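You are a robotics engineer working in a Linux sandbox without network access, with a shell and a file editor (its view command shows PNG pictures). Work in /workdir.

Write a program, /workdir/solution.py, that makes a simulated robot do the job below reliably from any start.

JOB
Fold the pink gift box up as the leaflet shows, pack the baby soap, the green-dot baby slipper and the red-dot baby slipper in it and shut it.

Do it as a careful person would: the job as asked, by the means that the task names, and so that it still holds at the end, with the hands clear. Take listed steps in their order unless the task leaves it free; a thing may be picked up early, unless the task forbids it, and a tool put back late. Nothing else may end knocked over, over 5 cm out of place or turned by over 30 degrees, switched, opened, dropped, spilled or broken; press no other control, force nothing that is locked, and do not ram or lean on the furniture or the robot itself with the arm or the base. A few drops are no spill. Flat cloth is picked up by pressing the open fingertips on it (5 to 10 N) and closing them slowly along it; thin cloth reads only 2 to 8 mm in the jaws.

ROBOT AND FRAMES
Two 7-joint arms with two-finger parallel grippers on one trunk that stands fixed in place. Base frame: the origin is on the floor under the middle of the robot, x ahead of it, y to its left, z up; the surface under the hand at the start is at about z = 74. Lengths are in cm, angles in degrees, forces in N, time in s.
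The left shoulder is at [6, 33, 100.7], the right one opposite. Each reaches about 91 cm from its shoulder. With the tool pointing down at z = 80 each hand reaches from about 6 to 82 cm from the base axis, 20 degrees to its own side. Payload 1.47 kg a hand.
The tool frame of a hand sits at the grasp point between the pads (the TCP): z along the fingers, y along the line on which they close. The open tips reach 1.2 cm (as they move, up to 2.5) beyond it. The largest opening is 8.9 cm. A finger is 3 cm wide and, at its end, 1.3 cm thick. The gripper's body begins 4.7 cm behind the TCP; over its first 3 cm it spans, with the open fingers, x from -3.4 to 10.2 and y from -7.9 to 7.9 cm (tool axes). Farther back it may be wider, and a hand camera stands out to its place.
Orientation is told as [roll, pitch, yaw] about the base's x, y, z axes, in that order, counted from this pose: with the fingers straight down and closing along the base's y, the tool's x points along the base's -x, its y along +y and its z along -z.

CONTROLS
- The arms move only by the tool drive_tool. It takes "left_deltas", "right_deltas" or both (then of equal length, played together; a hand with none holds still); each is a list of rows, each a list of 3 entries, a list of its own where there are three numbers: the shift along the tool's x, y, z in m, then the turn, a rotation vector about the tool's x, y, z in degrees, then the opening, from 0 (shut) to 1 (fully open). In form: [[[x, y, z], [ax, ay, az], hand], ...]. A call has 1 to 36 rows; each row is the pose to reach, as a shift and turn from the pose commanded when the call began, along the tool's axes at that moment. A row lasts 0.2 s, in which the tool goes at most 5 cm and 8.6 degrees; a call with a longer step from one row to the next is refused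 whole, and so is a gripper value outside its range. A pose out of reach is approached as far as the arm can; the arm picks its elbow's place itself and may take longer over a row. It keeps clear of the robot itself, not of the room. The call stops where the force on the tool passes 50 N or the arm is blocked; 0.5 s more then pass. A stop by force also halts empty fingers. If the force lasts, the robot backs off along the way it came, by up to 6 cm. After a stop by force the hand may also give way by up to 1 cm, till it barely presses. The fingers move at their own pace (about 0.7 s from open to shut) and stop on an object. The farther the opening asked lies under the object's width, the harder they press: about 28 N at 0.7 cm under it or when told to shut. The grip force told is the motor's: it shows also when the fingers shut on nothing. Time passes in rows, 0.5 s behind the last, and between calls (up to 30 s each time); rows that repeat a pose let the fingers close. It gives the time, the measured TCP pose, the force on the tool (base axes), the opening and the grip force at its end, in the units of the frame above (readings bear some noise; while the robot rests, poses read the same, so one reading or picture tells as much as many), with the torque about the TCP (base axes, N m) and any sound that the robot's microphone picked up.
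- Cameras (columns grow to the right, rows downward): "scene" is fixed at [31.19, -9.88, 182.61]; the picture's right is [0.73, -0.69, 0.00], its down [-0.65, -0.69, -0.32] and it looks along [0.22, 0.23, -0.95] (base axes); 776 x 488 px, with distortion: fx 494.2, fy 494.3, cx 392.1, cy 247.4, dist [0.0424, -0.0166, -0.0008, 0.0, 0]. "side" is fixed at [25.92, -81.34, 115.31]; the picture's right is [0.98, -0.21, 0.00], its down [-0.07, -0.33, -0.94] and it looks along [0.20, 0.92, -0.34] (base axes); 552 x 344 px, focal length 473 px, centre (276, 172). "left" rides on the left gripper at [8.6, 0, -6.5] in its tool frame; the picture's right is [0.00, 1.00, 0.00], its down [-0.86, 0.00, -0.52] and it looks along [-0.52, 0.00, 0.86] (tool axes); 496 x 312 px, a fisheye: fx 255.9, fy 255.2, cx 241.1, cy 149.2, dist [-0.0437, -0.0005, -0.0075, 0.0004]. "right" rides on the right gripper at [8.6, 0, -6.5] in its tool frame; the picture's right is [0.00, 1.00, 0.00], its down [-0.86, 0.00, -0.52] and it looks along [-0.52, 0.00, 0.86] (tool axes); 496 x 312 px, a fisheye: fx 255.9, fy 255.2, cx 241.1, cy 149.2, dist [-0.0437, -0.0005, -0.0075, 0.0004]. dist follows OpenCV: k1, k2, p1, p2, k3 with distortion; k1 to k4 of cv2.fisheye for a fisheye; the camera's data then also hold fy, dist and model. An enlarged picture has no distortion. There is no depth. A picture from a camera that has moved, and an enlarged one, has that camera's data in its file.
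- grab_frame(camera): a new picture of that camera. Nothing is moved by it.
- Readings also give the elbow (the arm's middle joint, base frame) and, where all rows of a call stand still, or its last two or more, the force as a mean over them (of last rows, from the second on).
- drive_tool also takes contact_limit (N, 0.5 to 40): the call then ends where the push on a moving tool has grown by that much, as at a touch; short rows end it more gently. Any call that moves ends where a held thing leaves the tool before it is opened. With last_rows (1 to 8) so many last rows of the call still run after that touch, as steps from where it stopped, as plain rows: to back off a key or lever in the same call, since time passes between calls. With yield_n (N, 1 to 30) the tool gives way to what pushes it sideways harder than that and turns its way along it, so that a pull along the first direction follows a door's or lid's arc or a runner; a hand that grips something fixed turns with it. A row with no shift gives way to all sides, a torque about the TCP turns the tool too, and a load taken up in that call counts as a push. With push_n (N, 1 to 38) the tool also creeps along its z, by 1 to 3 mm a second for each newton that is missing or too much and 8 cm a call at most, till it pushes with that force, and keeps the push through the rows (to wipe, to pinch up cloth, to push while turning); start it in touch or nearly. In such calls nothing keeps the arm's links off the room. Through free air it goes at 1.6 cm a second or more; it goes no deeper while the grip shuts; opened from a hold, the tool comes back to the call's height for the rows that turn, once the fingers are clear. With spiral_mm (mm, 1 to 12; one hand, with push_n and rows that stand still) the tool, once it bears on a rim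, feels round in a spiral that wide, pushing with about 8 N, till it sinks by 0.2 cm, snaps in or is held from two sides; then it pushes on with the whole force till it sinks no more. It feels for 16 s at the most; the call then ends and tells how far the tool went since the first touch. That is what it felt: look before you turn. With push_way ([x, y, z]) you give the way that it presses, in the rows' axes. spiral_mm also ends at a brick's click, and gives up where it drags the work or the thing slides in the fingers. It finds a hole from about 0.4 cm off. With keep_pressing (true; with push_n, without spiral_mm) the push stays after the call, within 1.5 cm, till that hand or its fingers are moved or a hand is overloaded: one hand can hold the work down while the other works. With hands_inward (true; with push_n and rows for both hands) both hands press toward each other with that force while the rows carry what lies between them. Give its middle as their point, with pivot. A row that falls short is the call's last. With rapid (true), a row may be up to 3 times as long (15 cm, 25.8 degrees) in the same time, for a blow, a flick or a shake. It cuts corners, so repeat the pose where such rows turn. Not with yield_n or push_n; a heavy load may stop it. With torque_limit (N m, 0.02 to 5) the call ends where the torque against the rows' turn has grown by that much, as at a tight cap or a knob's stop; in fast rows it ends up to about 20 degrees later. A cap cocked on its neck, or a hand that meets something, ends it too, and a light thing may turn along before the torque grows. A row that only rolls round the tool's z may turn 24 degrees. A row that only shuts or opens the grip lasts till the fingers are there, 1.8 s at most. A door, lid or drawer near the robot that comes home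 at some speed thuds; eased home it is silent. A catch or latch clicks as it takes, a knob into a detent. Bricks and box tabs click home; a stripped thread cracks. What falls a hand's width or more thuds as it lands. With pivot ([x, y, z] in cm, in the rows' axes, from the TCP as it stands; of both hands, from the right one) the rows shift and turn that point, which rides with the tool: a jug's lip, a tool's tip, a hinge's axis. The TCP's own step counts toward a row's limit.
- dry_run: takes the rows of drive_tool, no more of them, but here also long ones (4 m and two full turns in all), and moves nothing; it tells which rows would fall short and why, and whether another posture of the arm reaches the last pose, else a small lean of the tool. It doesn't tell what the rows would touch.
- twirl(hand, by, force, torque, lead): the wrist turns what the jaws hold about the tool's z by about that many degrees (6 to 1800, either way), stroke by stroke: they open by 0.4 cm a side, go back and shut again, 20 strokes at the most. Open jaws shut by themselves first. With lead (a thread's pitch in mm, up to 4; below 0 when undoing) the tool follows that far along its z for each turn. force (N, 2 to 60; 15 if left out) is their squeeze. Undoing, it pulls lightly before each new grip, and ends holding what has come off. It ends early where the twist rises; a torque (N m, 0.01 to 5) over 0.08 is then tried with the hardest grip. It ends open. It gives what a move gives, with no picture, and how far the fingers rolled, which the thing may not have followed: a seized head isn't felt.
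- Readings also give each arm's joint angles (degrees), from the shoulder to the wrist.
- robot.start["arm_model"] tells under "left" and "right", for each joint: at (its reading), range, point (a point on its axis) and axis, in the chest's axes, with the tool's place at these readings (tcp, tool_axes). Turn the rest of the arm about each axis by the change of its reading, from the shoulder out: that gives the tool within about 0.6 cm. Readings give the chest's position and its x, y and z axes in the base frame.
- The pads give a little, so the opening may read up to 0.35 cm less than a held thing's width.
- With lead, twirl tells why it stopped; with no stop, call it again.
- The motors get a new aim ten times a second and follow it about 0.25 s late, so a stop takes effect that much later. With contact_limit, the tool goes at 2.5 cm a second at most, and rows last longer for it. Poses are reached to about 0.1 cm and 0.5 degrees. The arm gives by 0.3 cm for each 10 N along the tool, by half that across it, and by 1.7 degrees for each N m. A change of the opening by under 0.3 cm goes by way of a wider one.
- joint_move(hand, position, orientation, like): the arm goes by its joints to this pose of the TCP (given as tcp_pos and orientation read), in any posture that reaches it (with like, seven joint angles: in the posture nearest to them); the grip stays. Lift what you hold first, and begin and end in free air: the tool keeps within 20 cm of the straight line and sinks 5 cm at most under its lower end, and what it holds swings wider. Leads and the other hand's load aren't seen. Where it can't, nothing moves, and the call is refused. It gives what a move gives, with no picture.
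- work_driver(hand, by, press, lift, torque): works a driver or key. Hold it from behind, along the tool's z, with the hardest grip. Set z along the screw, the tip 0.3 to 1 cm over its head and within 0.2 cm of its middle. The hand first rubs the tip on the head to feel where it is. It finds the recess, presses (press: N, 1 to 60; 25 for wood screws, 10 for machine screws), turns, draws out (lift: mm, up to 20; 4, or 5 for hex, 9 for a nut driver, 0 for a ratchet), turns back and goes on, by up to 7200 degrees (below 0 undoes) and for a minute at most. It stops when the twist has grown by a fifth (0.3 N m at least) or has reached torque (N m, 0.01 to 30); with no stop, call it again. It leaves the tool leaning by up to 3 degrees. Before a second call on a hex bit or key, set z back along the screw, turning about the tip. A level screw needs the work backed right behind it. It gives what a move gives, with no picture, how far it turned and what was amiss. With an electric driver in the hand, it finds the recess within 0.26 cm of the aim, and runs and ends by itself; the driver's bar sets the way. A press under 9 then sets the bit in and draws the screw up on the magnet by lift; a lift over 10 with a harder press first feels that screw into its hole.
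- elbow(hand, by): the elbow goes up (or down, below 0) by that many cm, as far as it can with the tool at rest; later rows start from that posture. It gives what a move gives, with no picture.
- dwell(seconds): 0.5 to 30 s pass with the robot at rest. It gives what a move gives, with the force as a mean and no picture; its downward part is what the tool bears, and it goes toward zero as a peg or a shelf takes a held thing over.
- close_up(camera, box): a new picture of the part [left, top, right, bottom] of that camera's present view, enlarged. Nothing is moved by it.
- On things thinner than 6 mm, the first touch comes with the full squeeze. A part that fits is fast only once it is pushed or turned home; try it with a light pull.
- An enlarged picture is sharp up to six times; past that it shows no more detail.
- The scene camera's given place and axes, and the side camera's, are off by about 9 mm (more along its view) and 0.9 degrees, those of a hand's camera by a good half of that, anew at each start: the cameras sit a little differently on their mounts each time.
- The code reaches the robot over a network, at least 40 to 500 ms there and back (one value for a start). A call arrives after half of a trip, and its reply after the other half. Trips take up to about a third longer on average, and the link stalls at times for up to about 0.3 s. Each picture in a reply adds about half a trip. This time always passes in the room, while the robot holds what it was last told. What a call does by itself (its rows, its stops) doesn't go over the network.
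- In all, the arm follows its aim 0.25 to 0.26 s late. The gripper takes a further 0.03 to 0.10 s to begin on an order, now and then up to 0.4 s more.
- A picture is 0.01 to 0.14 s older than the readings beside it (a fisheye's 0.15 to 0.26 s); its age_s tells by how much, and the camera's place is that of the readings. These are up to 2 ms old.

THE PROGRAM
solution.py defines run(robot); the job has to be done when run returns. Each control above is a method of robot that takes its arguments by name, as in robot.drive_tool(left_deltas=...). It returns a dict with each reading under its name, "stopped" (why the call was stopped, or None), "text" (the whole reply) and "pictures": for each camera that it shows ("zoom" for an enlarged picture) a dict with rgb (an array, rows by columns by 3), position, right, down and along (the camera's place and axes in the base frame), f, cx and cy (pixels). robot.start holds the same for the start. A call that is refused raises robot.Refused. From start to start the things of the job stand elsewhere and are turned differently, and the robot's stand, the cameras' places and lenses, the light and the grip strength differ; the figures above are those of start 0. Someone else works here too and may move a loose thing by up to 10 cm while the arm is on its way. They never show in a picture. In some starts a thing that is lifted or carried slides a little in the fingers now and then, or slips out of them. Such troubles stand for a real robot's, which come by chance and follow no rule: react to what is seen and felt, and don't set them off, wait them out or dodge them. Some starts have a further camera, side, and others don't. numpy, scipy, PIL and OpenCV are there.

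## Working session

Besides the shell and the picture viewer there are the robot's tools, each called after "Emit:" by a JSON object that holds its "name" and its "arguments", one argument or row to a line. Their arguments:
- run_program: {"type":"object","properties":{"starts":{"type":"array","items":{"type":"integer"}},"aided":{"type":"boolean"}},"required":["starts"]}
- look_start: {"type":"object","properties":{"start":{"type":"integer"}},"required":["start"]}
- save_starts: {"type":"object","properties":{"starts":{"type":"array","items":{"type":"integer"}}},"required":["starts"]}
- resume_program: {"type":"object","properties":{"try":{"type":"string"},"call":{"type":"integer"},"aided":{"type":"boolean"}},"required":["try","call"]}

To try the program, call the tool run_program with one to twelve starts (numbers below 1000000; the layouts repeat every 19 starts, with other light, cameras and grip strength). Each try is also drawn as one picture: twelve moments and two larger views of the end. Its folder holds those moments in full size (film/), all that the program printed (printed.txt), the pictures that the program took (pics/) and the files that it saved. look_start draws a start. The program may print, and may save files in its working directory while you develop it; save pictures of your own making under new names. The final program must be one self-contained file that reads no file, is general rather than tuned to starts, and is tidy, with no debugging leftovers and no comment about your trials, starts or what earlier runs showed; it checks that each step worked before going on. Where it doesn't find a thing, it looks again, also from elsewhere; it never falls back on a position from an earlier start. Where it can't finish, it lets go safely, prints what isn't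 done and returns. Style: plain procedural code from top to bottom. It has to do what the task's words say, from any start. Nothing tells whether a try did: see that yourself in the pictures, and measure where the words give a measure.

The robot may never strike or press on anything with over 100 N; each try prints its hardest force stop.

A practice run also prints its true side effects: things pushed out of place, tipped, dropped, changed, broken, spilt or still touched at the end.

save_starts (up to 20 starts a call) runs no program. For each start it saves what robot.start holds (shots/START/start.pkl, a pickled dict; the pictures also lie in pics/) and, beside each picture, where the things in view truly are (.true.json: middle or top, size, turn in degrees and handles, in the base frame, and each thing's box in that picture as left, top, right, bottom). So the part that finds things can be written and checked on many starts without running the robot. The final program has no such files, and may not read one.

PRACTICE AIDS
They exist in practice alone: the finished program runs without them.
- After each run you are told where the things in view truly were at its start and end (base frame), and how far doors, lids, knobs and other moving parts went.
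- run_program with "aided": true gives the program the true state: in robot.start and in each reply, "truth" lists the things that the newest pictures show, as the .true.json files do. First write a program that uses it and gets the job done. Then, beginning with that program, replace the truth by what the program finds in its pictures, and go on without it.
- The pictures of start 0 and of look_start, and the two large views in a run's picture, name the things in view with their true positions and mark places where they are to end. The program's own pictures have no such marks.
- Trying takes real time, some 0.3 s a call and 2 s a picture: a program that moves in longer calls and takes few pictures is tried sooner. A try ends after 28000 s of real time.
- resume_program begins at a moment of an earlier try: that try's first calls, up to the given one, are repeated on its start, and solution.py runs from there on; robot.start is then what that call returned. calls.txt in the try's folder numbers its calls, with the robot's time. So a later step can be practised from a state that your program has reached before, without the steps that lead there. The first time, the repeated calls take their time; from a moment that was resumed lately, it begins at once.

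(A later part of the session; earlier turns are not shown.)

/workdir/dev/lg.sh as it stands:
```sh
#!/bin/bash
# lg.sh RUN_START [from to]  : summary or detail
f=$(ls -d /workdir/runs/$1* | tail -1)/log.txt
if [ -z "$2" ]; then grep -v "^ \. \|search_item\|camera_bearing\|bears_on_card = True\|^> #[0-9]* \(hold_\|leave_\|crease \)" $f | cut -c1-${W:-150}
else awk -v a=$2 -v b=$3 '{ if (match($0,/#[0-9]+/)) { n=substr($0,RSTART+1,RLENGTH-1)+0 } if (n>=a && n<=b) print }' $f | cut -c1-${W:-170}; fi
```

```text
truly, parts that move: pink gift box right back ear turns from 90 (shut) to 0 (open) degrees: 0 at the start, -26.6 to 140.6 on the way, 89.6 at the end; pink gift box right outer wall turns from 90 (shut) to 0 (open) degrees: 0 at the start, 0 to 90.4 on the way, 89.6 at the end; pink gift box right wall top turns from 90 (shut) to 0 (open) degrees: 0 at the start, -0.1 to 93.7 on the way, 93.7 at the end; pink gift box right inner wall turns from 90 (shut) to 0 (open) degrees: 0 at the start, 0 to 109.7 on the way, 85.6 at the end; pink gift box right lid wing turns from 90 (shut) to 0 (open) degrees: 0 at the start, 0 to 141.4 on the way, 89 at the end; pink gift box right front ear turns from 90 (shut) to 0 (open) degrees: -0 at the start, -18 to 143 on the way, 89.5 at the end; pink gift box back wall turns from 90 (shut) to 0 (open) degrees: -0 at the start, -0.1 to 147.3 on the way, 91.3 at the end; pink gift box front wall turns from 90 (shut) to 0 (open) degrees: 0 at the start, -2.6 to 144.4 on the way, 89.1 at the end
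The box is folded, packed and shut.

start 112: the program ran to its end; ended at 1126 s after 531 calls; force stops 2, the hardest at 50 N; side effects: none; picture: runs/071_start112/film.png
truly, at the start (base frame, cm): pink gift box middle [32.0, 5.4, 74.1], turned -106.0 degrees; baby soap middle [46.8, 47.9, 75.2], turned 76.0 degrees; pink gift box inside top [32.3, 5.2, 74.3], turned -106.0 degrees; green-dot baby slipper middle [51.1, 33.3, 75.6], turned -53.0 degrees; red-dot baby slipper middle [40.9, -23.2, 75.6], turned 56.0 degrees; pink gift box left inner wall middle [37.6, 25.2, 74.1], turned to 0.0 degrees (shut 90.0, open 0.0); gift box leaflet middle [77.4, 37.6, 87.3], turned -89.0 degrees; pink gift box lid middle [49.5, 0.4, 74.1], turned to -0.0 degrees (shut 90.0, open 0.0); pink gift box back wall middle [40.8, 2.8, 74.1], turned to -0.0 degrees (shut 90.0, open 0.0); pink gift box left wall top middle [36.7, 22.0, 74.1], turned to 0.0 degrees (shut 90.0, open 0.0); pink gift box right lid wing middle [46.3, -11.2, 74.1], turned to 0.0 degrees (shut 90.0, open 0.0); pink gift box tuck flap middle [57.9, -2.0, 74.1], turned to -0.0 degrees (shut 90.0, open 0.0); pink gift box right back ear middle [37.1, -9.9, 74.1], turned to 0.0 degrees (shut 90.0, open 0.0); pink gift box left outer wall middle [35.8, 18.7, 74.1], turned to 0.0 degrees (shut 90.0, open 0.0); pink gift box left lid wing middle [52.9, 11.8, 74.1], turned to 0.0 degrees (shut 90.0, open 0.0); pink gift box left back ear middle [44.3, 15.6, 74.1], turned to 0.0 degrees (shut 90.0, open 0.0)
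truly, at the end (base frame, cm): pink gift box middle [47.9, 10.9, 74.1], turned -88.0 degrees; baby soap middle [48.0, 10.9, 75.5], turned 2.0 degrees; pink gift box inside top [48.3, 10.9, 74.3], turned -88.0 degrees; green-dot baby slipper middle [48.0, 16.9, 75.9], turned 91.0 degrees; red-dot baby slipper middle [48.4, 5.4, 75.9], turned 93.0 degrees; pink gift box left wall top middle [47.5, 21.4, 80.2], turned to 90.9 degrees (shut 90.0, open 0.0); pink gift box right wall top middle [48.2, 0.4, 80.2], turned to 93.8 degrees (shut 90.0, open 0.0); pink gift box left outer wall middle [47.5, 21.8, 77.2], turned to 89.6 degrees (shut 90.0, open 0.0); pink gift box left front ear middle [44.1, 21.3, 77.1], turned to 89.5 degrees (shut 90.0, open 0.0); pink gift box left lid wing middle [47.6, 20.7, 77.8], turned to 89.0 degrees (shut 90.0, open 0.0); pink gift box left inner wall middle [47.5, 21.1, 77.2], turned to 88.4 degrees (shut 90.0, open 0.0); pink gift box right outer wall middle [48.2, 0.1, 77.2], turned to 89.6 degrees (shut 90.0, open 0.0); pink gift box right front ear middle [44.8, 0.3, 77.1], turned to 89.5 degrees (shut 90.0, open 0.0); pink gift box left back ear middle [50.9, 21.5, 77.0], turned to 89.6 degrees (shut 90.0, open 0.0); pink gift box right lid wing middle [48.2, 1.2, 77.8], turned to 89.0 degrees (shut 90.0, open 0.0); pink gift box right inner wall middle [48.2, 0.8, 77.2], turned to 85.5 degrees (shut 90.0, open 0.0)
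truly, parts that move: pink gift box left inner wall turns from 90 (shut) to 0 (open) degrees: 0 at the start, -1.4 to 109.7 on the way, 88.4 at the end; pink gift box lid turns from 90 (shut) to 0 (open) degrees: -0 at the start, -1.4 to 91 on the way, 90.9 at the end; pink gift box back wall turns from 90 (shut) to 0 (open) degrees: -0 at the start, -0 to 147.4 on the way, 91.3 at the end; pink gift box left wall top turns from 90 (shut) to 0 (open) degrees: 0 at the start, -1.4 to 95.5 on the way, 90.9 at the end; pink gift box right lid wing turns from 90 (shut) to 0 (open) degrees: 0 at the start, -0.1 to 140.8 on the way, 89 at the end; pink gift box tuck flap turns from 90 (shut) to 0 (open) degrees: -0 at the start, -0 to 115.6 on the way, 88.6 at the end; pink gift box right back ear turns from 90 (shut) to 0 (open) degrees: 0 at the start, -26.9 to 139.8 on the way, 89.6 at the end; pink gift box left outer wall turns from 90 (shut) to 0 (open) degrees: 0 at the start, -1.2 to 90.4 on the way, 89.6 at the end
Trying again, as the right hand was stopped: stopped in row 13 (right hand): the held thing left the tool; the commanded pose is now the measured one.
Trying again, as the blank could not be slid: stopped in row 5 (left hand): the force on the tool passed its limit at 50 N (the readings are from after the stop); the commanded pose is now the measured one.
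Trying again, as the blank could not be slid: stopped in row 15 (right hand): the force on the tool passed its limit at 50 N (the readings are from after the stop); the commanded pose is now the measured one.
The box is folded, packed and shut.
```

```bash
cd /workdir/dev; for s in 96 107; do echo == $s; ./lg.sh 071_start$s | sed -n '/> #[0-9]* pack/,$p' | cut -c1-110 | head -42; done; echo == 97; ./lg.sh 071_start97 40 48 | cut -c1-130; echo == 102; ./lg.sh 071_start102 20 40 | grep -v "^ \." | head -24
```

```text
== 96
> #305 pack baby 
> #306 pick left baby  9
 #309 fit soap = (45.97 33.33 89.97) 0.72
 #313 fit soap = (46.23 33.29 90.13) 0.70
> #318 put_in -1 baby 
 #322 fit soap = (45.39 -0.48 -89.97 7.71) 0.87
 #322 fit soap = (45.39 -0.48 90.03 7.71) 0.87
 #322 fit pink = (46.69 -1.10 -90.19) 0.78
> #325 look_into_box -1
 #332 fit pink = (46.68 -1.06 -90.10) 0.71
 #332 colour_share soap = 0.62
 #332 lies_in_box baby = True
#333 pack t=699 box[0. -0.1 0.1] 0/0 back=88 front=84 Lbear=90 Lfear=90 Linner=99 Louter=90 Ltop=81 lid=2 Rbea
> #333 pack green
> #334 pick left green 9
  !! #335 stopped stopped (left hand): the arm was blocked (forearm on something outside); the commanded pose 
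PRINT Trying again, as the left arm was stopped: stopped (left hand): the arm was blocked (forearm on somethin
  !! #337 stopped stopped in row 18 (left hand): the arm was blocked (forearm on something outside); the comma
PRINT Stopped, as the left hand was stopped: stopped in row 18 (left hand): the arm was blocked (forearm on so
== 107
> #260 pack baby 
> #261 pick left baby  9
 #264 fit soap = (33.40 31.51 120.22) 0.75
 #268 fit soap = (33.92 31.81 119.72) 0.90
> #273 put_in -1 baby 
 #277 fit soap = (45.00 -0.50 -90 8) 0.00
 #277 fit soap = (45.00 -0.50 90 8) 0.00
PRINT Trying again, as the baby soap has slipped in the fingers.
  !! #281 stopped stopped in row 3 (left hand): the force on the tool changed by as much as was asked; the com
> #283 look_into_box -1
 #290 fit pink = (46.50 -0.53 -89.80) 0.71
 #290 colour_share soap = 0.00
 #290 fit soap = (48.50 32.50 -170) 0.00
 #290 lies_in_box baby = False
 #298 fit soap = (33.20 32.53 122.61) 0.80
> #307 pick left baby  9
 #310 fit soap = (33.35 32.15 121.13) 0.82
 #314 fit soap = (33.45 32.21 120.28) 0.90
> #319 put_in -1 baby 
 #323 fit soap = (44.50 -0.54 -89.80 8) 0.00
 #323 fit soap = (44.50 -0.54 90.20 8) 0.00
PRINT Trying again, as the baby soap has slipped in the fingers.
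  !! #327 stopped stopped in row 3 (left hand): the force on the tool changed by as much as was asked; the com
> #329 look_into_box -1
 #336 fit pink = (46.53 -0.50 -90.07) 0.69
 #336 colour_share soap = 0.00
 #336 fit soap = (48.00 32.50 -160) 0.00
 #336 lies_in_box baby = False
 #344 fit soap = (33.26 32.51 123.39) 0.73
> #353 pick left baby  9
 #356 fit soap = (33.21 32.57 122.74) 0.72
 #360 fit soap = (33.26 32.61 122.16) 0.90
> #365 put_in -1 baby 
 #369 fit soap = (44.53 -0.50 -90.07 8) 0.00
 #369 fit soap = (44.53 -0.50 89.93 8) 0.00
PRINT Trying again, as the baby soap has slipped in the fingers.
> #375 look_into_box -1
 #382 fit pink = (46.49 -0.52 -90.07) 0.72
 #382 colour_share soap = 0.00
 #382 fit soap = (48.50 32.50 -170) 0.00
 #382 lies_in_box baby = False
 #390 fit soap = (33.09 33.09 123.23) 0.80
== 97
 #43 fit pink = (50.91 5.74 -93.93) 0.99
 #43 search_item baby = (64.00 40.00 60) 0.69
 #43 fit soap = (64.25 40.70 60.34) 0.59
 #43 search_item green = (51.00 41.50 -10) 0.73
 #43 fit cream = (51.10 41.63 -11.28) 1.00
 #43 search_item red-d = (59.00 -24.50 -90) 0.68
 #43 fit cream = (58.97 -24.93 -82.42) 1.00
 #43 plan_outset = (48.50 5.50 -90)
> #43 hold_blank
 . #44 joint t=97 L[-17.8 -7.73 24.89] F[0.7 0. 0.3] w8.88 j[10 9 1 100 3 99 7]
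 . #45 joint t=101 R[24.39 -9.23 24.78] F[-0.1 -1.3 0.2] w8.84 j[24 -22 1 134 -1 66 119]
 . #46 drive t=104 L[-3.49 9.19 9.36] F[0.1 0.5 0.5] w8.88 j[20 73 5 22 4 112 19]
  !! #46 left hand out of reach, approached as far as the arm can row 8 (row 8: the arm is stretched; short by 0.9 cm and 0.0 degr
PRINT Stopped, as the left hand was stopped: row 8 (row 8: the arm is stretched; short by 0.9 cm and 0.0 degrees). Not done: fold 
 . #47 drive t=106 L[-3.63 9. 10.44] F[0.2 0. -0.1] w8.88 j[20 74 6 17 3 116 19]
  !! #47 left hand out of reach, approached as far as the arm can row 4 (row 4: the arm is stretched; short by 1.2 cm and 0.0 degr
 . #48 drive t=108 R[24.4 -9.2 24.77] F[-0.1 0.1 -0. ] w8.84 j[24 -22 1 134 -1 66 119]
== 102
 #20 fit pink = (40.30 -2.92 -80.13) 0.99
 #20 search_item baby = (54.00 24.00 -90) 0.66
 #20 fit soap = (54.39 23.89 -86.42) 0.90
 #20 search_item green = (44.00 37.50 170) 0.93
 #20 fit cream = (43.88 37.23 172.12) 1.00
 #20 search_item red-d = (27.00 -25.00 30) 0.23
 #20 fit cream = (26.19 -24.80 16.10) 0.85
 #26 fit pink = (40.30 -2.91 -80.14) 0.99
 #26 search_item baby = (54.00 24.00 -90) 0.66
 #26 fit soap = (54.38 23.91 -86.87) 0.88
 #26 search_item green = (44.00 37.50 170) 0.93
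 #26 fit cream = (43.88 37.26 172.09) 1.00
 #26 search_item red-d = (27.00 -25.00 30) 0.21
 #26 fit cream = (26.16 -24.80 15.77) 0.84
 #32 fit pink = (40.30 -2.91 -80.16) 0.99
 #32 search_item baby = (54.00 24.00 -90) 0.66
 #32 fit soap = (54.38 23.91 -86.76) 0.88
 #32 search_item green = (44.00 37.50 170) 0.93
 #32 fit cream = (43.89 37.26 172.27) 1.00
 #32 search_item red-d = (27.00 -25.00 30) 0.21
 #32 fit cream = (26.19 -24.78 16.50) 0.86
 #38 fit pink = (40.31 -2.91 -80.15) 0.99
 #38 search_item baby = (54.00 24.00 -90) 0.66
 #38 fit soap = (54.39 23.91 -87.20) 0.89
```

View /workdir/runs/071_start108/film.png

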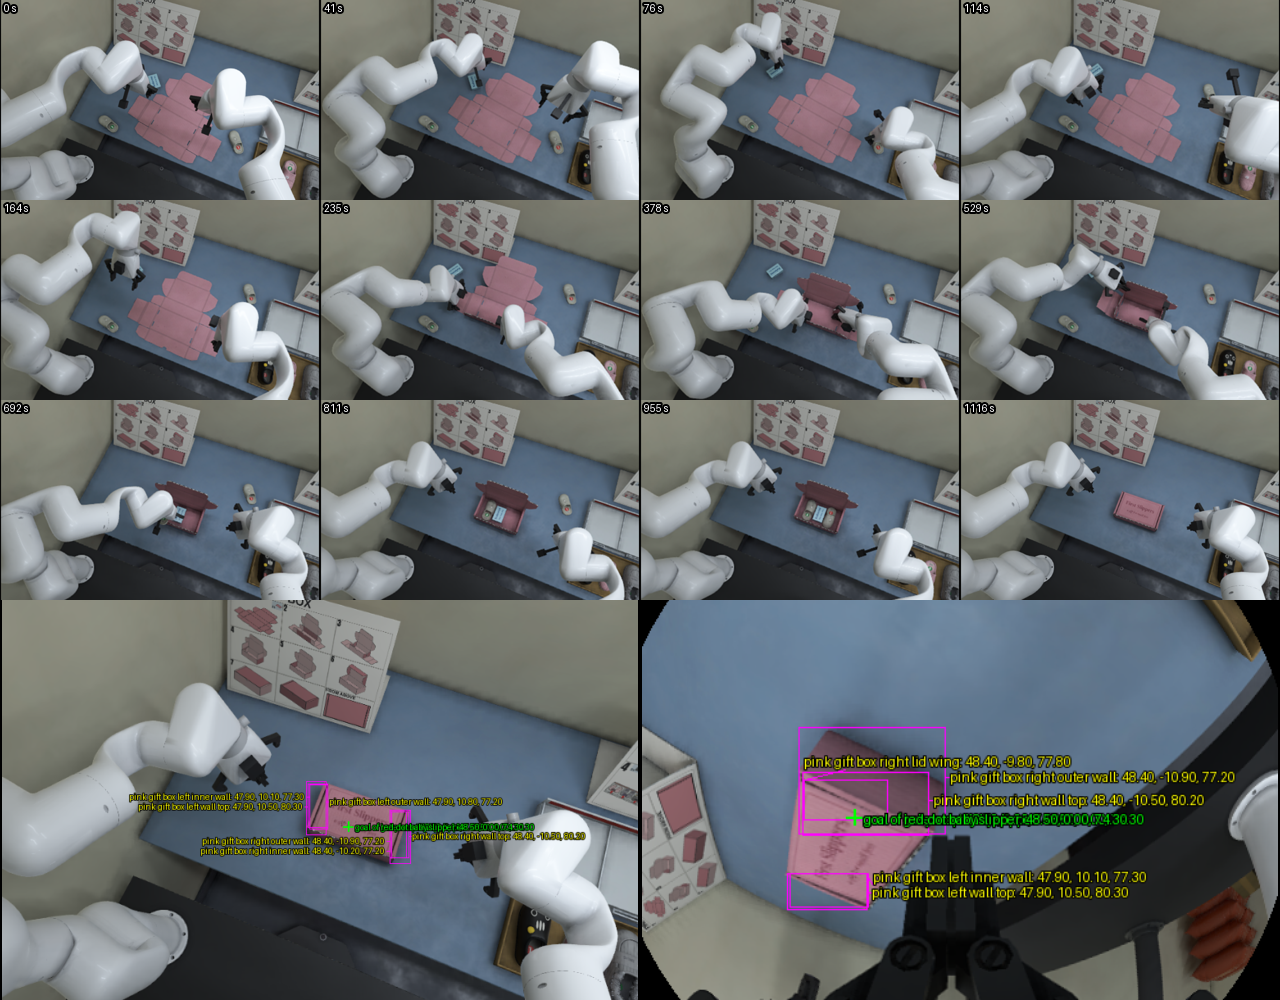

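```bash
cd /workdir/dev; ls; wc -l core.py see.py plan.py carry.py fold.py pack.py main.py; cat core.py
```

```text
aid.py
carry.py
core.py
ed.py
fake.py
fold.py
geo.py
lay.py
lg.sh
main.py
mk.py
model.py
o2.txt
off.py
old
pack.py
plan.py
see.py
show.py
sim.py
t10.py
t11.py
t12.py
t13.py
t14.py
t8.py
util.py
x1.py
  257 core.py
  226 see.py
  128 plan.py
  124 carry.py
  318 fold.py
  170 pack.py
   16 main.py
 1239 total
import re
from collections import namedtuple
from contextlib import suppress
from functools import partial
from itertools import permutations
from types import SimpleNamespace

import cv2
import numpy as np
from scipy.optimize import least_squares
from scipy.spatial.transform import Rotation

Pose = namedtuple("Pose", "p R width")
HANDS = ("left", "right")
SHOULDERS = {"left": (6, 33), "right": (6, -33)}
UP = np.array([0.0, 0.0, 1.0])
DOWN = np.diag([-1.0, 1.0, -1.0])
OPEN, GRIP = 8.9, 1.8
CARD = 0.28
WALL, FLAP, LID = 6.09, 12.67, 11.96
FLOOR_X, FLOOR_Y = 10.83, 6.15
RIM = WALL + CARD / 2
S = SimpleNamespace(robot=None, read={}, aim={}, table=74.0, box=None, places={}, edge=None, wall=None, room=None, clicks=0, tint={}, mount={hand: np.zeros(6) for hand in HANDS})


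class Trouble(Exception):
    """A step of the job did not work."""


def vec(*values):
    return np.array(values, float)


def cs(degrees):
    return np.cos(np.radians(degrees)), np.sin(np.radians(degrees))


def turn(axis, degrees):
    axis = np.asarray(axis, float)
    return Rotation.from_rotvec(axis / np.linalg.norm(axis) * np.radians(degrees)).as_matrix()


def axes(camera, lean=0.0, toward=0.0):
    """Tool axes: fingers down, camera at a bearing, then the wrist leant toward another bearing."""
    c, s = cs(camera)
    return turn((-cs(toward)[1], cs(toward)[0], 0), lean) @ np.array([[c, s, 0], [s, -c, 0], [0, 0, -1.0]])


def reach(width):
    """How far the fingertips stand out beyond the TCP at an opening."""
    return 1.25 + 5.5 * (np.sqrt(1 - (width / 11.15 - 0.1487) ** 2) - 0.7644)


def tip_at(point, R, width=0.0, finger=0):
    """Pose with the middle of the tips, or the inner tip edge of one finger (+1 or -1), at a point."""
    return Pose(np.asarray(point, float) - R @ vec(0, finger * width / 2, reach(width)), R, width)


TIP_SHAPE = np.array([(side * (1.1 + 0.45 * cs(a)[0]), y, 0.45 * (cs(a)[1] - 1)) for side in (-1, 1) for y in (0, 0.62)
                      for a in range(0, 91, 15)] + [(side * 0.6, 1.33, -0.8) for side in (-1, 1)])


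def touching(point, normal, R, width=0.0, fingers=(-1, 1)):
    """Pose at which the fingertips just touch a face, given by a point on it and its outward normal."""
    shape = np.concatenate([TIP_SHAPE * (1, f, 1) + (0, f * width / 2, reach(width)) for f in fingers]) @ R.T
    depth = -shape @ np.asarray(normal, float)
    weight = np.exp((depth - depth.max()) / 0.2)
    spot = weight @ shape / weight.sum()
    spot -= np.asarray(normal, float) * (depth.max() + spot @ normal)
    return Pose(np.asarray(point, float) - spot, R, width)


def shifted(pose, x=0.0, y=0.0, z=0.0):
    return Pose(pose.p + (x, y, z), pose.R, pose.width)


def mirrored(pose, side):
    """The pose as it is for side +1, or its mirror image across the box's middle for side -1."""
    return Pose(pose.p * (side, 1, 1), np.diag([side, 1, 1.0]) @ pose.R @ np.diag([1.0, side, 1]), pose.width)


def on_box(pose):
    """A pose given in the box's frame, in the base frame."""
    R = turn(UP, S.box[2])
    return Pose(vec(S.box[0], S.box[1], S.table) + R @ pose.p, R @ pose.R, pose.width)


def in_box(place):
    """A place on the table, in the box's frame."""
    return (*(turn(UP, -S.box[2])[:2, :2] @ np.subtract(place[:2], S.box[:2])), wrapped(place[2] - S.box[2]))


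def note(reply):
    if "time" in reply:
        S.read = {key: value for key, value in S.read.items() if "mean force" not in key}
        S.read.update({key: value for key, value in reply.items() if key != "pictures"})
    S.clicks += str(reply.get("heard", "")).count("click")
    return reply


def measured(hand):
    R = Rotation.from_euler("xyz", S.read[hand + "_orientation"], degrees=True).as_matrix() @ DOWN
    return Pose(vec(*S.read[hand + "_tcp_pos"]), R, S.read[hand + "_width"])


def force(hand):
    return vec(*S.read.get(hand + "_mean force", S.read[hand + "_contact_force"]))


def angle_between(a, b):
    return np.degrees(Rotation.from_matrix(a.T @ b).magnitude())


def blend(a, b, share):
    rotation = Rotation.from_matrix(a.R.T @ b.R).as_rotvec()
    return Pose(a.p + (b.p - a.p) * share, a.R @ Rotation.from_rotvec(rotation * share).as_matrix(), b.width)


def drive(ways, step=3.5, swing=7.5, rest=0, **options):
    """Lead the hands through lists of poses in the base frame, by at most step cm and swing degrees a row."""
    rows = {hand: [] for hand in ways}
    here = {hand: S.aim[hand] for hand in ways}
    for i in range(max(len(way) for way in ways.values())):
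        there = {hand: way[min(i, len(way) - 1)] for hand, way in ways.items()}
        count = max(max(np.linalg.norm(there[h].p - here[h].p) / step, angle_between(here[h].R, there[h].R) / swing) for h in ways)
        count = max(1, int(np.ceil(count - 1e-6)))
        for hand in ways:
            rows[hand] += [blend(here[hand], there[hand], (k + 1) / count) for k in range(count)]
        here = there
    rows = {hand: way + way[-1:] * rest for hand, way in rows.items()}
    total = len(next(iter(rows.values())))
    for part in np.array_split(np.arange(total), -(-total // 36)):
        deltas = {}
        for hand in ways:
            p, R, _ = S.aim[hand]
            deltas[hand + "_deltas"] = [[(R.T @ (row.p - p) / 100).tolist(), Rotation.from_matrix(R.T @ row.R).as_rotvec(degrees=True).tolist(),
                                         float(np.clip(row.width / OPEN, 0, 1))] for row in (rows[hand][i] for i in part)]
        reply = note(S.robot.drive_tool(**deltas, **options))
        short = [key for key in reply if "out of reach" in key]
        for hand in HANDS:
            if hand in ways:
                S.aim[hand] = rows[hand][part[-1]]
            if (reply["stopped"] and (hand in ways or hand in reply["stopped"])) or any(key.startswith(hand) for key in short):
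                S.aim[hand] = measured(hand)._replace(width=S.aim[hand].width)
        if "left the tool" in str(reply["stopped"]) and all(S.aim[hand].width != GRIP for hand in ways):
            row = part[0] + int(re.search(r"row (\d+)", reply["stopped"])[1]) - 1
            return drive({hand: way[min(row, total - 1):] for hand, way in rows.items()}, step, swing, **options)
        if reply["stopped"] or short:
            return reply["stopped"] or reply[short[0]]
    return None


def move(hand, poses, **options):
    """Lead one hand through poses given in the box's frame."""
    go(hand, [on_box(pose) for pose in ([poses] if isinstance(poses, Pose) else poses)], **options)


def wrapped(degrees):
    return (degrees + 180) % 360 - 180


def bearing_of(vector):
    return np.degrees(np.arctan2(vector[1], vector[0]))


def outward(hand, point):
    """The bearing from the hand's shoulder to a point."""
    return bearing_of(np.asarray(point)[:2] - SHOULDERS[hand])


def glide(hand, pose, **options):
    """Go straight to a pose in the base frame, turning the way round that the wrist allows."""
    here = S.aim[hand]
    start, end = (outward(hand, p) + wrapped(bearing_of(R[:, 0]) - outward(hand, p)) for p, R, _ in (here, pose))
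    unturned = pose._replace(R=turn(UP, start - end) @ pose.R)
    way = [blend(here, unturned, share) for share in np.linspace(0, 1, 2 + int(abs(end - start) / 60))[1:]]
    go(hand, [row._replace(R=turn(UP, (end - start) * (i + 1) / len(way)) @ row.R) for i, row in enumerate(way)], **options)


def arm_chain(hand, joints):
    """The tool's place and axes, and a point on and the direction of each joint's axis."""
    model = S.robot.start["arm_model"][hand]
    R, t, points, directions = np.eye(3), vec(*S.read["chest position"]), [], []
    for axis, point, change in zip(model["axis"], model["point"], np.asarray(joints) - model["at"]):
        points.append(R @ point + t)
        directions.append(R @ axis)
        step = turn(axis, change)
        R, t = R @ step, t + R @ (point - step @ point)
    return R @ model["tcp"] + t, R @ np.array(model["tool_axes"]).T, np.array(points), np.array(directions)


def posture(hand, pose):
    """Joint angles that reach a pose with the elbow up."""
    side = 1 if hand == "right" else -1
    wrist = pose.p - 22 * pose.R[:, 2] - vec(*SHOULDERS[hand], 0)
    limits = vec(170, 112, 170, 178, 170, 172, 170)
    found = []
    for roll in (0, 110, -110):
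        joints = vec(side * np.degrees(np.arctan2(wrist[1], wrist[0])), 0, 0, 90, 0, 80, roll)
        for i in range(50):
            p, R, points, directions = arm_chain(hand, joints)
            error = np.r_[pose.p - p, 20 * Rotation.from_matrix(pose.R @ R.T).as_rotvec()]
            J = np.r_[np.cross(directions, p - points).T, 20 * directions.T]
            change = np.degrees(J.T @ np.linalg.solve(J @ J.T + 0.5 * np.eye(6), error))
            if i < 42:
                free = np.linalg.svd(J)[2][-1]
                change -= 0.3 * free * (free @ (vec(0, 0, 1, 0, 0.15, 0, 0) * joints))
            joints = np.clip(joints + change * min(1, 15 / (np.abs(change).max() + 1e-9)), -limits, limits)
        found.append((100 * np.linalg.norm(error) + np.abs(joints) @ (0, 0, 1, 0, 0.2, 0, 0.1), joints))
    return min(found, key=lambda entry: entry[0])[1]


def hand_of(side):
    return "right" if side > 0 else "left"


def rise(hand, height, width):
    """Set the fingers, then go straight up till the TCP is so high above the table or the arm is stretched."""
    here = S.aim[hand]._replace(width=width)
    drive({hand: [here] * 3 + [shifted(here, z=max(0, S.table + height - here.p[2]))]})


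def wait(seconds):
    note(S.robot.dwell(seconds=seconds))


def swing_to(hand, pose):
    """Go by the joints to a pose in the base frame, with the elbow up."""
    angles = Rotation.from_matrix(pose.R @ DOWN.T).as_euler("xyz", degrees=True)
    reply = note(S.robot.joint_move(hand=hand, position=pose.p.tolist(), orientation=angles.tolist(), like=posture(hand, pose).tolist()))
    S.aim[hand] = (measured(hand) if reply["stopped"] else pose)._replace(width=S.aim[hand].width)
    if reply["stopped"]:
        raise Trouble(f"the {hand} arm was stopped: {reply['stopped']}")


def go(hand, poses, **options):
    """Lead one hand through poses given in the base frame."""
    stopped = drive({hand: poses}, **options)
    if stopped:
        raise Trouble(f"the {hand} hand was stopped: {stopped}")


def bear_down(hand, newtons, first, until=lambda: False):
    """Press straight down from where the hand touches, without pulling sideways."""
    target = shifted(S.aim[hand], z=-first)
    for _ in range(9):
        go(hand, [target], step=0.3, rest=2)
        push = force(hand)
        if abs(push[2] - newtons) < 2.5 or until():
            return
        target = shifted(target, push[0] / 18, push[1] / 18, np.clip((push[2] - newtons) / 20, -0.5, 0.5))


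def press(hand, pose, newtons):
    """Come down on the card at a touching pose in the base frame and press on it."""
    go(hand, [shifted(pose, z=1.0), shifted(pose, z=0.2)], step=1.5)
    bear_down(hand, newtons, 0.2 + newtons / 30)
```

```bash
cd /workdir/dev; cat see.py
```

```text
View = namedtuple("View", "hand tint clear position axes focal centre dist")
CELL = 0.5
CLOSE_SPANS = (30, 20, 12, 8, 6)
GRID = np.stack(np.meshgrid(np.arange(0, 100, CELL), np.arange(-65, 70, CELL), indexing="ij"), -1)

# Log ratios red/green and blue/green, less those of the table, and how far off they may be.
COLOURS = {"table": (0, 0, 0.16, 0.12), "pink": (0.47, -0.08, 0.42, 0.42), "cream": (0.16, -0.21, 0.26, 0.26), "soap": (-0.04, -0.115, 0.24, 0.12),
           "red": (0.95, -0.21, 0.55, 0.55), "green": (-0.35, -0.52, 0.55, 0.55)}


def ring(corners, z=0.0):
    """Points along a closed outline, about half a centimetre apart."""
    corners = np.array(corners, float)
    edges = [np.linspace(a, b, 2 + int(np.linalg.norm(b - a) / 0.5))[:-1] for a, b in zip(corners, np.roll(corners, -1, 0))]
    points = np.concatenate(edges)
    return np.c_[points, np.full(len(points), z)]


def both_halves(half):
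    return list(half) + [(-x, y) for x, y in half[::-1]]


BLANK = [ring(both_halves([(10.5, -12.24), (13.6, -11.8), (16, -10.4), (16, -6.6), (16.92, -6.28), (17.2, -5.85), (23.5, -5.55), (23.5, 5.55), (17.2, 5.85),
                           (16.92, 6.28), (16, 6.6), (16, 10.4), (13.6, 11.8), (10.5, 12.3), (12, 13.4), (13.1, 14.5), (14.1, 16), (14.9, 17.5), (14.9, 21.7),
                           (9.7, 23.5), (9.25, 24.2), (9.25, 27.6), (8.6, 29.0), (7.1, 29.66)]), CARD)]
BOX = [ring(both_halves([(10.97, -6.3), (10.97, 6.3)]), z) for z in (0.1, 2, 4, RIM + 0.2)]
SOLE = both_halves([(1.0, -5.35), (1.8, -4.7), (2.35, -3.7), (2.5, -2.5), (2.42, -1), (2.25, 1), (2.15, 3.5), (1.8, 4.6), (1.0, 5.4)])
SLIPPER = [ring(SOLE, 0.4), ring(SOLE, 1.4), ring(both_halves([(1.2, -4), (1.8, -2.5), (1.8, 0.8)]), 2.4), ring(both_halves([(0.7, -1.5), (0.8, 0.8)]), 3.1)]
DOT = [ring([vec(*cs(angle)) + (0, 2.65) for angle in range(0, 360, 45)])]
BAR = [ring(both_halves([(2.5, -3.9), (2.5, 3.9)]), z) for z in (0.1, 1.2, 2.4)]
Item = namedtuple("Item", "name faces colour dot spot")
ITEMS = (Item("baby soap", BAR, "soap", None, (0, 0.3, 0.1)),
         Item("green-dot baby slipper", SLIPPER, "cream", "green", (-5.6, 0.4, 1.65)),
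         Item("red-dot baby slipper", SLIPPER, "cream", "red", (5.6, 0.4, 1.65)))


def placed(points, place):
    """Points of a thing in the base frame. Its place is x, y, its heading and, if it is lifted, its height above the table."""
    return points @ turn(UP, place[2]).T + (place[0], place[1], S.table + sum(place[3:]))


def project(view, points, mount=None):
    """Where points in the base frame show in a fisheye picture."""
    mount = S.mount[view.hand] if mount is None else mount
    local = ((points - view.position) @ view.axes - mount[:3]) @ Rotation.from_rotvec(mount[3:], degrees=True).as_matrix()
    radius = np.hypot(local[..., 0], local[..., 1]) + 1e-9
    angle = np.arctan2(radius, local[..., 2])
    bent = angle * np.polyval([*view.dist[::-1], 1], np.minimum(angle, 1.3) ** 2)
    return local[..., :2] * (bent / radius)[..., None] * view.focal + view.centre


def sample(image, pixels):
    pixels = np.asarray(pixels, np.float32).reshape(len(pixels), -1, 2)
    return cv2.remap(image.astype(np.float32), pixels, None, cv2.INTER_LINEAR)


def shadow(shape, outlines):
    """The pixels that lie within any of some outlines."""
    mask = np.zeros(shape[:2], np.uint8)
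    for outline in outlines:
        cv2.fillPoly(mask, [np.round(outline * 16).astype(np.int32)], 1, shift=4)
    return mask


def view_of(hand, picture):
    """A hand camera's picture as colours relative to the table's, with the fingers and the dark corners masked."""
    logs = np.log(cv2.GaussianBlur(picture["rgb"].astype(np.float32), (0, 0), 0.8) + 4)
    tint = np.dstack([logs[..., 0] - logs[..., 1], logs[..., 2] - logs[..., 1], logs[..., 1]])
    if hand not in S.tint:
        smooth = cv2.blur(tint, (5, 5))[tint[..., 2] > 3.6]
        blueness = smooth[:, 1] - smooth[:, 0]
        S.tint[hand] = np.median(smooth[blueness > np.percentile(blueness, 93) - 0.12], axis=0)
    view = View(hand, tint - S.tint[hand], None, vec(*picture["position"]), np.array([picture[key] for key in ("right", "down", "along")]).T,
                vec(picture["f"], picture["fy"]), vec(picture["cx"], picture["cy"]) - 0.5, vec(*picture["dist"]))
    p, R, width = measured(hand)
    finger = np.array([(x, width / 2 + y, z) for x in (-1.8, 1.8) for y, z in
                       ((-0.2, reach(width) + 0.25), (1.5, reach(width) + 0.25), (-0.2, -2), (4.2, -3), (-0.9, -5), (5, -5))])
    hulls = [cv2.convexHull(project(view, finger * (1, side, 1) @ R.T + p).astype(np.float32))[:, 0] for side in (-1, 1)]
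    rows, columns = np.indices(tint.shape[:2])
    clear = (shadow(tint.shape, hulls) == 0) & (rows < 0.93 * len(tint)) & (np.hypot(columns - view.centre[0], rows - view.centre[1]) < 0.97 * view.focal[0])
    return view._replace(clear=clear)


def look(hand):
    wait(0.5)
    return view_of(hand, note(S.robot.grab_frame(camera=hand))["pictures"][hand])


def likeness(view, colour):
    """For each pixel, from 0 to 1, how much it has a colour."""
    off = np.linalg.norm((view.tint[..., :2] - COLOURS[colour][:2]) / COLOURS[colour][2:], axis=-1)
    return np.clip(1 - off, 0, 1) * (view.tint[..., 2] > -1.3)


def edges_seen(view, image, faces, place, span):
    """Points on a thing's silhouette, with the normal there and the place across it at which its colour ends."""
    outlines = [project(view, placed(face, place)) for face in faces]
    normals = []
    for outline in outlines:
        along = np.roll(outline, -1, 0) - np.roll(outline, 1, 0)
        sense = np.sign(cv2.contourArea(outline.astype(np.float32), True))
        normals.append(sense * along[:, ::-1] * (1, -1) / (np.linalg.norm(along, axis=1, keepdims=True) + 1e-9))
    points, pixels, normals = np.concatenate(faces), np.concatenate(outlines), np.concatenate(normals)
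    steps = np.arange(-span - 3, span + 3.1, 0.5)
    lines = pixels[:, None] + steps[:, None] * normals[:, None]
    outside = sample(shadow(image.shape, outlines), lines)[:, (steps > 1.2) & (steps < 4.2)].max(1) < 0.3
    keep = outside & (sample(view.clear, lines).min(1) > 0.99)
    if not keep.any():
        return np.zeros((0, 3)), np.zeros((0, 2)), np.zeros(0), 0
    profile = np.clip(2 * sample(image, lines[keep]) - 0.5, 0, 1)
    windows = np.lib.stride_tricks.sliding_window_view(profile, 13, axis=1)
    drop = windows[..., :6].mean(-1) - windows[..., 7:].mean(-1)
    best = (drop - 0.1 * np.abs(steps[6:-6]) / span).argmax(1)
    found = drop[np.arange(len(best)), best] > 0.45
    across = (pixels * normals).sum(1)[keep] + steps[6:-6][best]
    return points[keep][found], normals[keep][found], across[found], keep.sum()


def fit(views, faces, colour, place, spans=(12, 8, 6, 3, 3), calibrate=False):
    """Move a thing till its silhouette lies on the edges in the pictures. Gives its place and the share of edge that matches."""
    images, n = [likeness(view, colour) for view in views], len(place)
    values = np.r_[place, S.mount["left"], S.mount["right"]] if calibrate else vec(*place)
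    for span in spans:
        edges = [edges_seen(view, image, faces, values[:n], span) for view, image in zip(views, images)]
        if sum(len(edge[0]) for edge in edges) < 15:
            return tuple(place), 0.0

        def misses(values):
            mounts = dict(zip(HANDS, values[n:].reshape(-1, 6)))
            return np.concatenate([(project(view, placed(points, values[:n]), mounts.get(view.hand)) * normals).sum(1) - across
                                   for view, (points, normals, across, _) in zip(views, edges)])

        values = least_squares(lambda values: np.r_[misses(values), values[n:], 0.05 * (values[:n] - place)], values, loss="cauchy", f_scale=span / 4).x
        S.mount.update(zip(HANDS, values[n:].reshape(-1, 6)))
    return tuple(values[:n]), (np.abs(misses(values)) < 0.7 * spans[-1]).sum() / sum(edge[3] for edge in edges)


def chart(views, height):
    """Maps of the table's area at a height: how much each cell has each colour, by the cameras that see it most steeply."""
    points = np.dstack([GRID, np.full(GRID.shape[:2], S.table + height)])
    maps, total = dict.fromkeys(COLOURS, 0.0), 1e-3
    for view in views:
        pixels, ray = project(view, points), view.position - points
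        weight = (sample(view.clear, pixels) > 0.99) * (ray[..., 2] / np.linalg.norm(ray, axis=-1)) ** 8
        total = total + weight
        for colour in COLOURS:
            maps[colour] = maps[colour] + weight * np.clip(2 * sample(likeness(view, colour), pixels) - 0.5, 0, 1)
    return {colour: (values / total).astype(np.float32) for colour, values in maps.items()}


def stamp(faces, heading, margin=0.0, size=81):
    """The cells that a thing covers, round its own origin."""
    outlines = [(face @ turn(UP, heading).T)[:, 1::-1] / CELL + size // 2 for face in faces]
    return grown(shadow((size, size), outlines), margin)


def grown(mask, margin):
    return cv2.distanceTransform((mask == 0).astype(np.uint8), cv2.DIST_L2, 5) * CELL <= margin


def cover(image, cells):
    """For each place on the map, the mean of a map over a stamp that is set down there."""
    return cv2.filter2D(image.astype(np.float32), -1, cells.astype(np.float32) / cells.sum(), borderType=cv2.BORDER_CONSTANT)


def best_place(score, headings):
    """The place with the highest score, and that score, from a function that gives a map for each heading."""
    found = []
    for heading in headings:
        values = score(heading)
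        found.append((values.max(), (*GRID[np.unravel_index(values.argmax(), values.shape)], heading)))
    return max(found)[::-1]


def search_blank(views):
    pink = chart(views, CARD)["pink"]

    def score(heading):
        body = stamp(BLANK, heading, 0, 141)
        return cover(pink, body) - cover(pink, grown(body, 3) & ~body)

    return best_place(score, range(-180, 180, 5))[0]


def search_box(views):
    """The best match for the folded box, with bare table in front of it and at its sides."""
    maps, apron = chart(views, RIM / 2), [ring(both_halves([(17, -11), (17, 3)]))]
    return best_place(lambda heading: cover(maps["pink"], stamp(BOX, heading)) * cover(maps["table"], stamp(apron, heading) & ~stamp(BOX, heading, 1.5)),
                      S.box[2] + np.arange(-45, 46, 5))[0]


def search_item(views, item):
    """The best match for an item's colour and shape, with its dot in the heel and with table or card around it."""
    maps = chart(views, 1.2 if item.dot else 2.0)
    ground = np.minimum(maps["table"] + maps["pink"], 1)

    def score(heading):
        body, dot = stamp(item.faces, heading), stamp(DOT, heading)
        match = cover(maps[item.colour], body & ~dot) * cover(ground, stamp(item.faces, heading, 2) & ~stamp(item.faces, heading, 0.8)) ** 2
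        return match * np.minimum(4 * cover(maps[item.dot], dot), 1) if item.dot else match

    return best_place(score, range(-180, 180, 10))


def find_item(views, item):
    """Note where an item lies, if the pictures show it clearly."""
    place, score = search_item(views, item)
    place, match = fit(views, item.faces, item.colour, place)
    if score > 0.33 and match > 0.55:
        S.places[item.name] = place
    return score > 0.33 and match > 0.55


def colour_share(view, faces, colour, place):
    """How much of a thing's silhouette has its colour."""
    inside = shadow(view.clear.shape, [project(view, placed(face, place)) for face in faces]) & view.clear
    return (likeness(view, colour)[inside > 0] > 0.35).sum() / max(inside.sum(), 200)


def bare_table(views):
    """The cells in which some picture shows the table itself."""
    points = np.dstack([GRID, np.full(GRID.shape[:2], S.table)])
    seen = [sample(cv2.blur(likeness(view, "table"), (3, 3)) * view.clear, project(view, points)) > 0.5 for view in views]
    return np.any(seen, axis=0)
```

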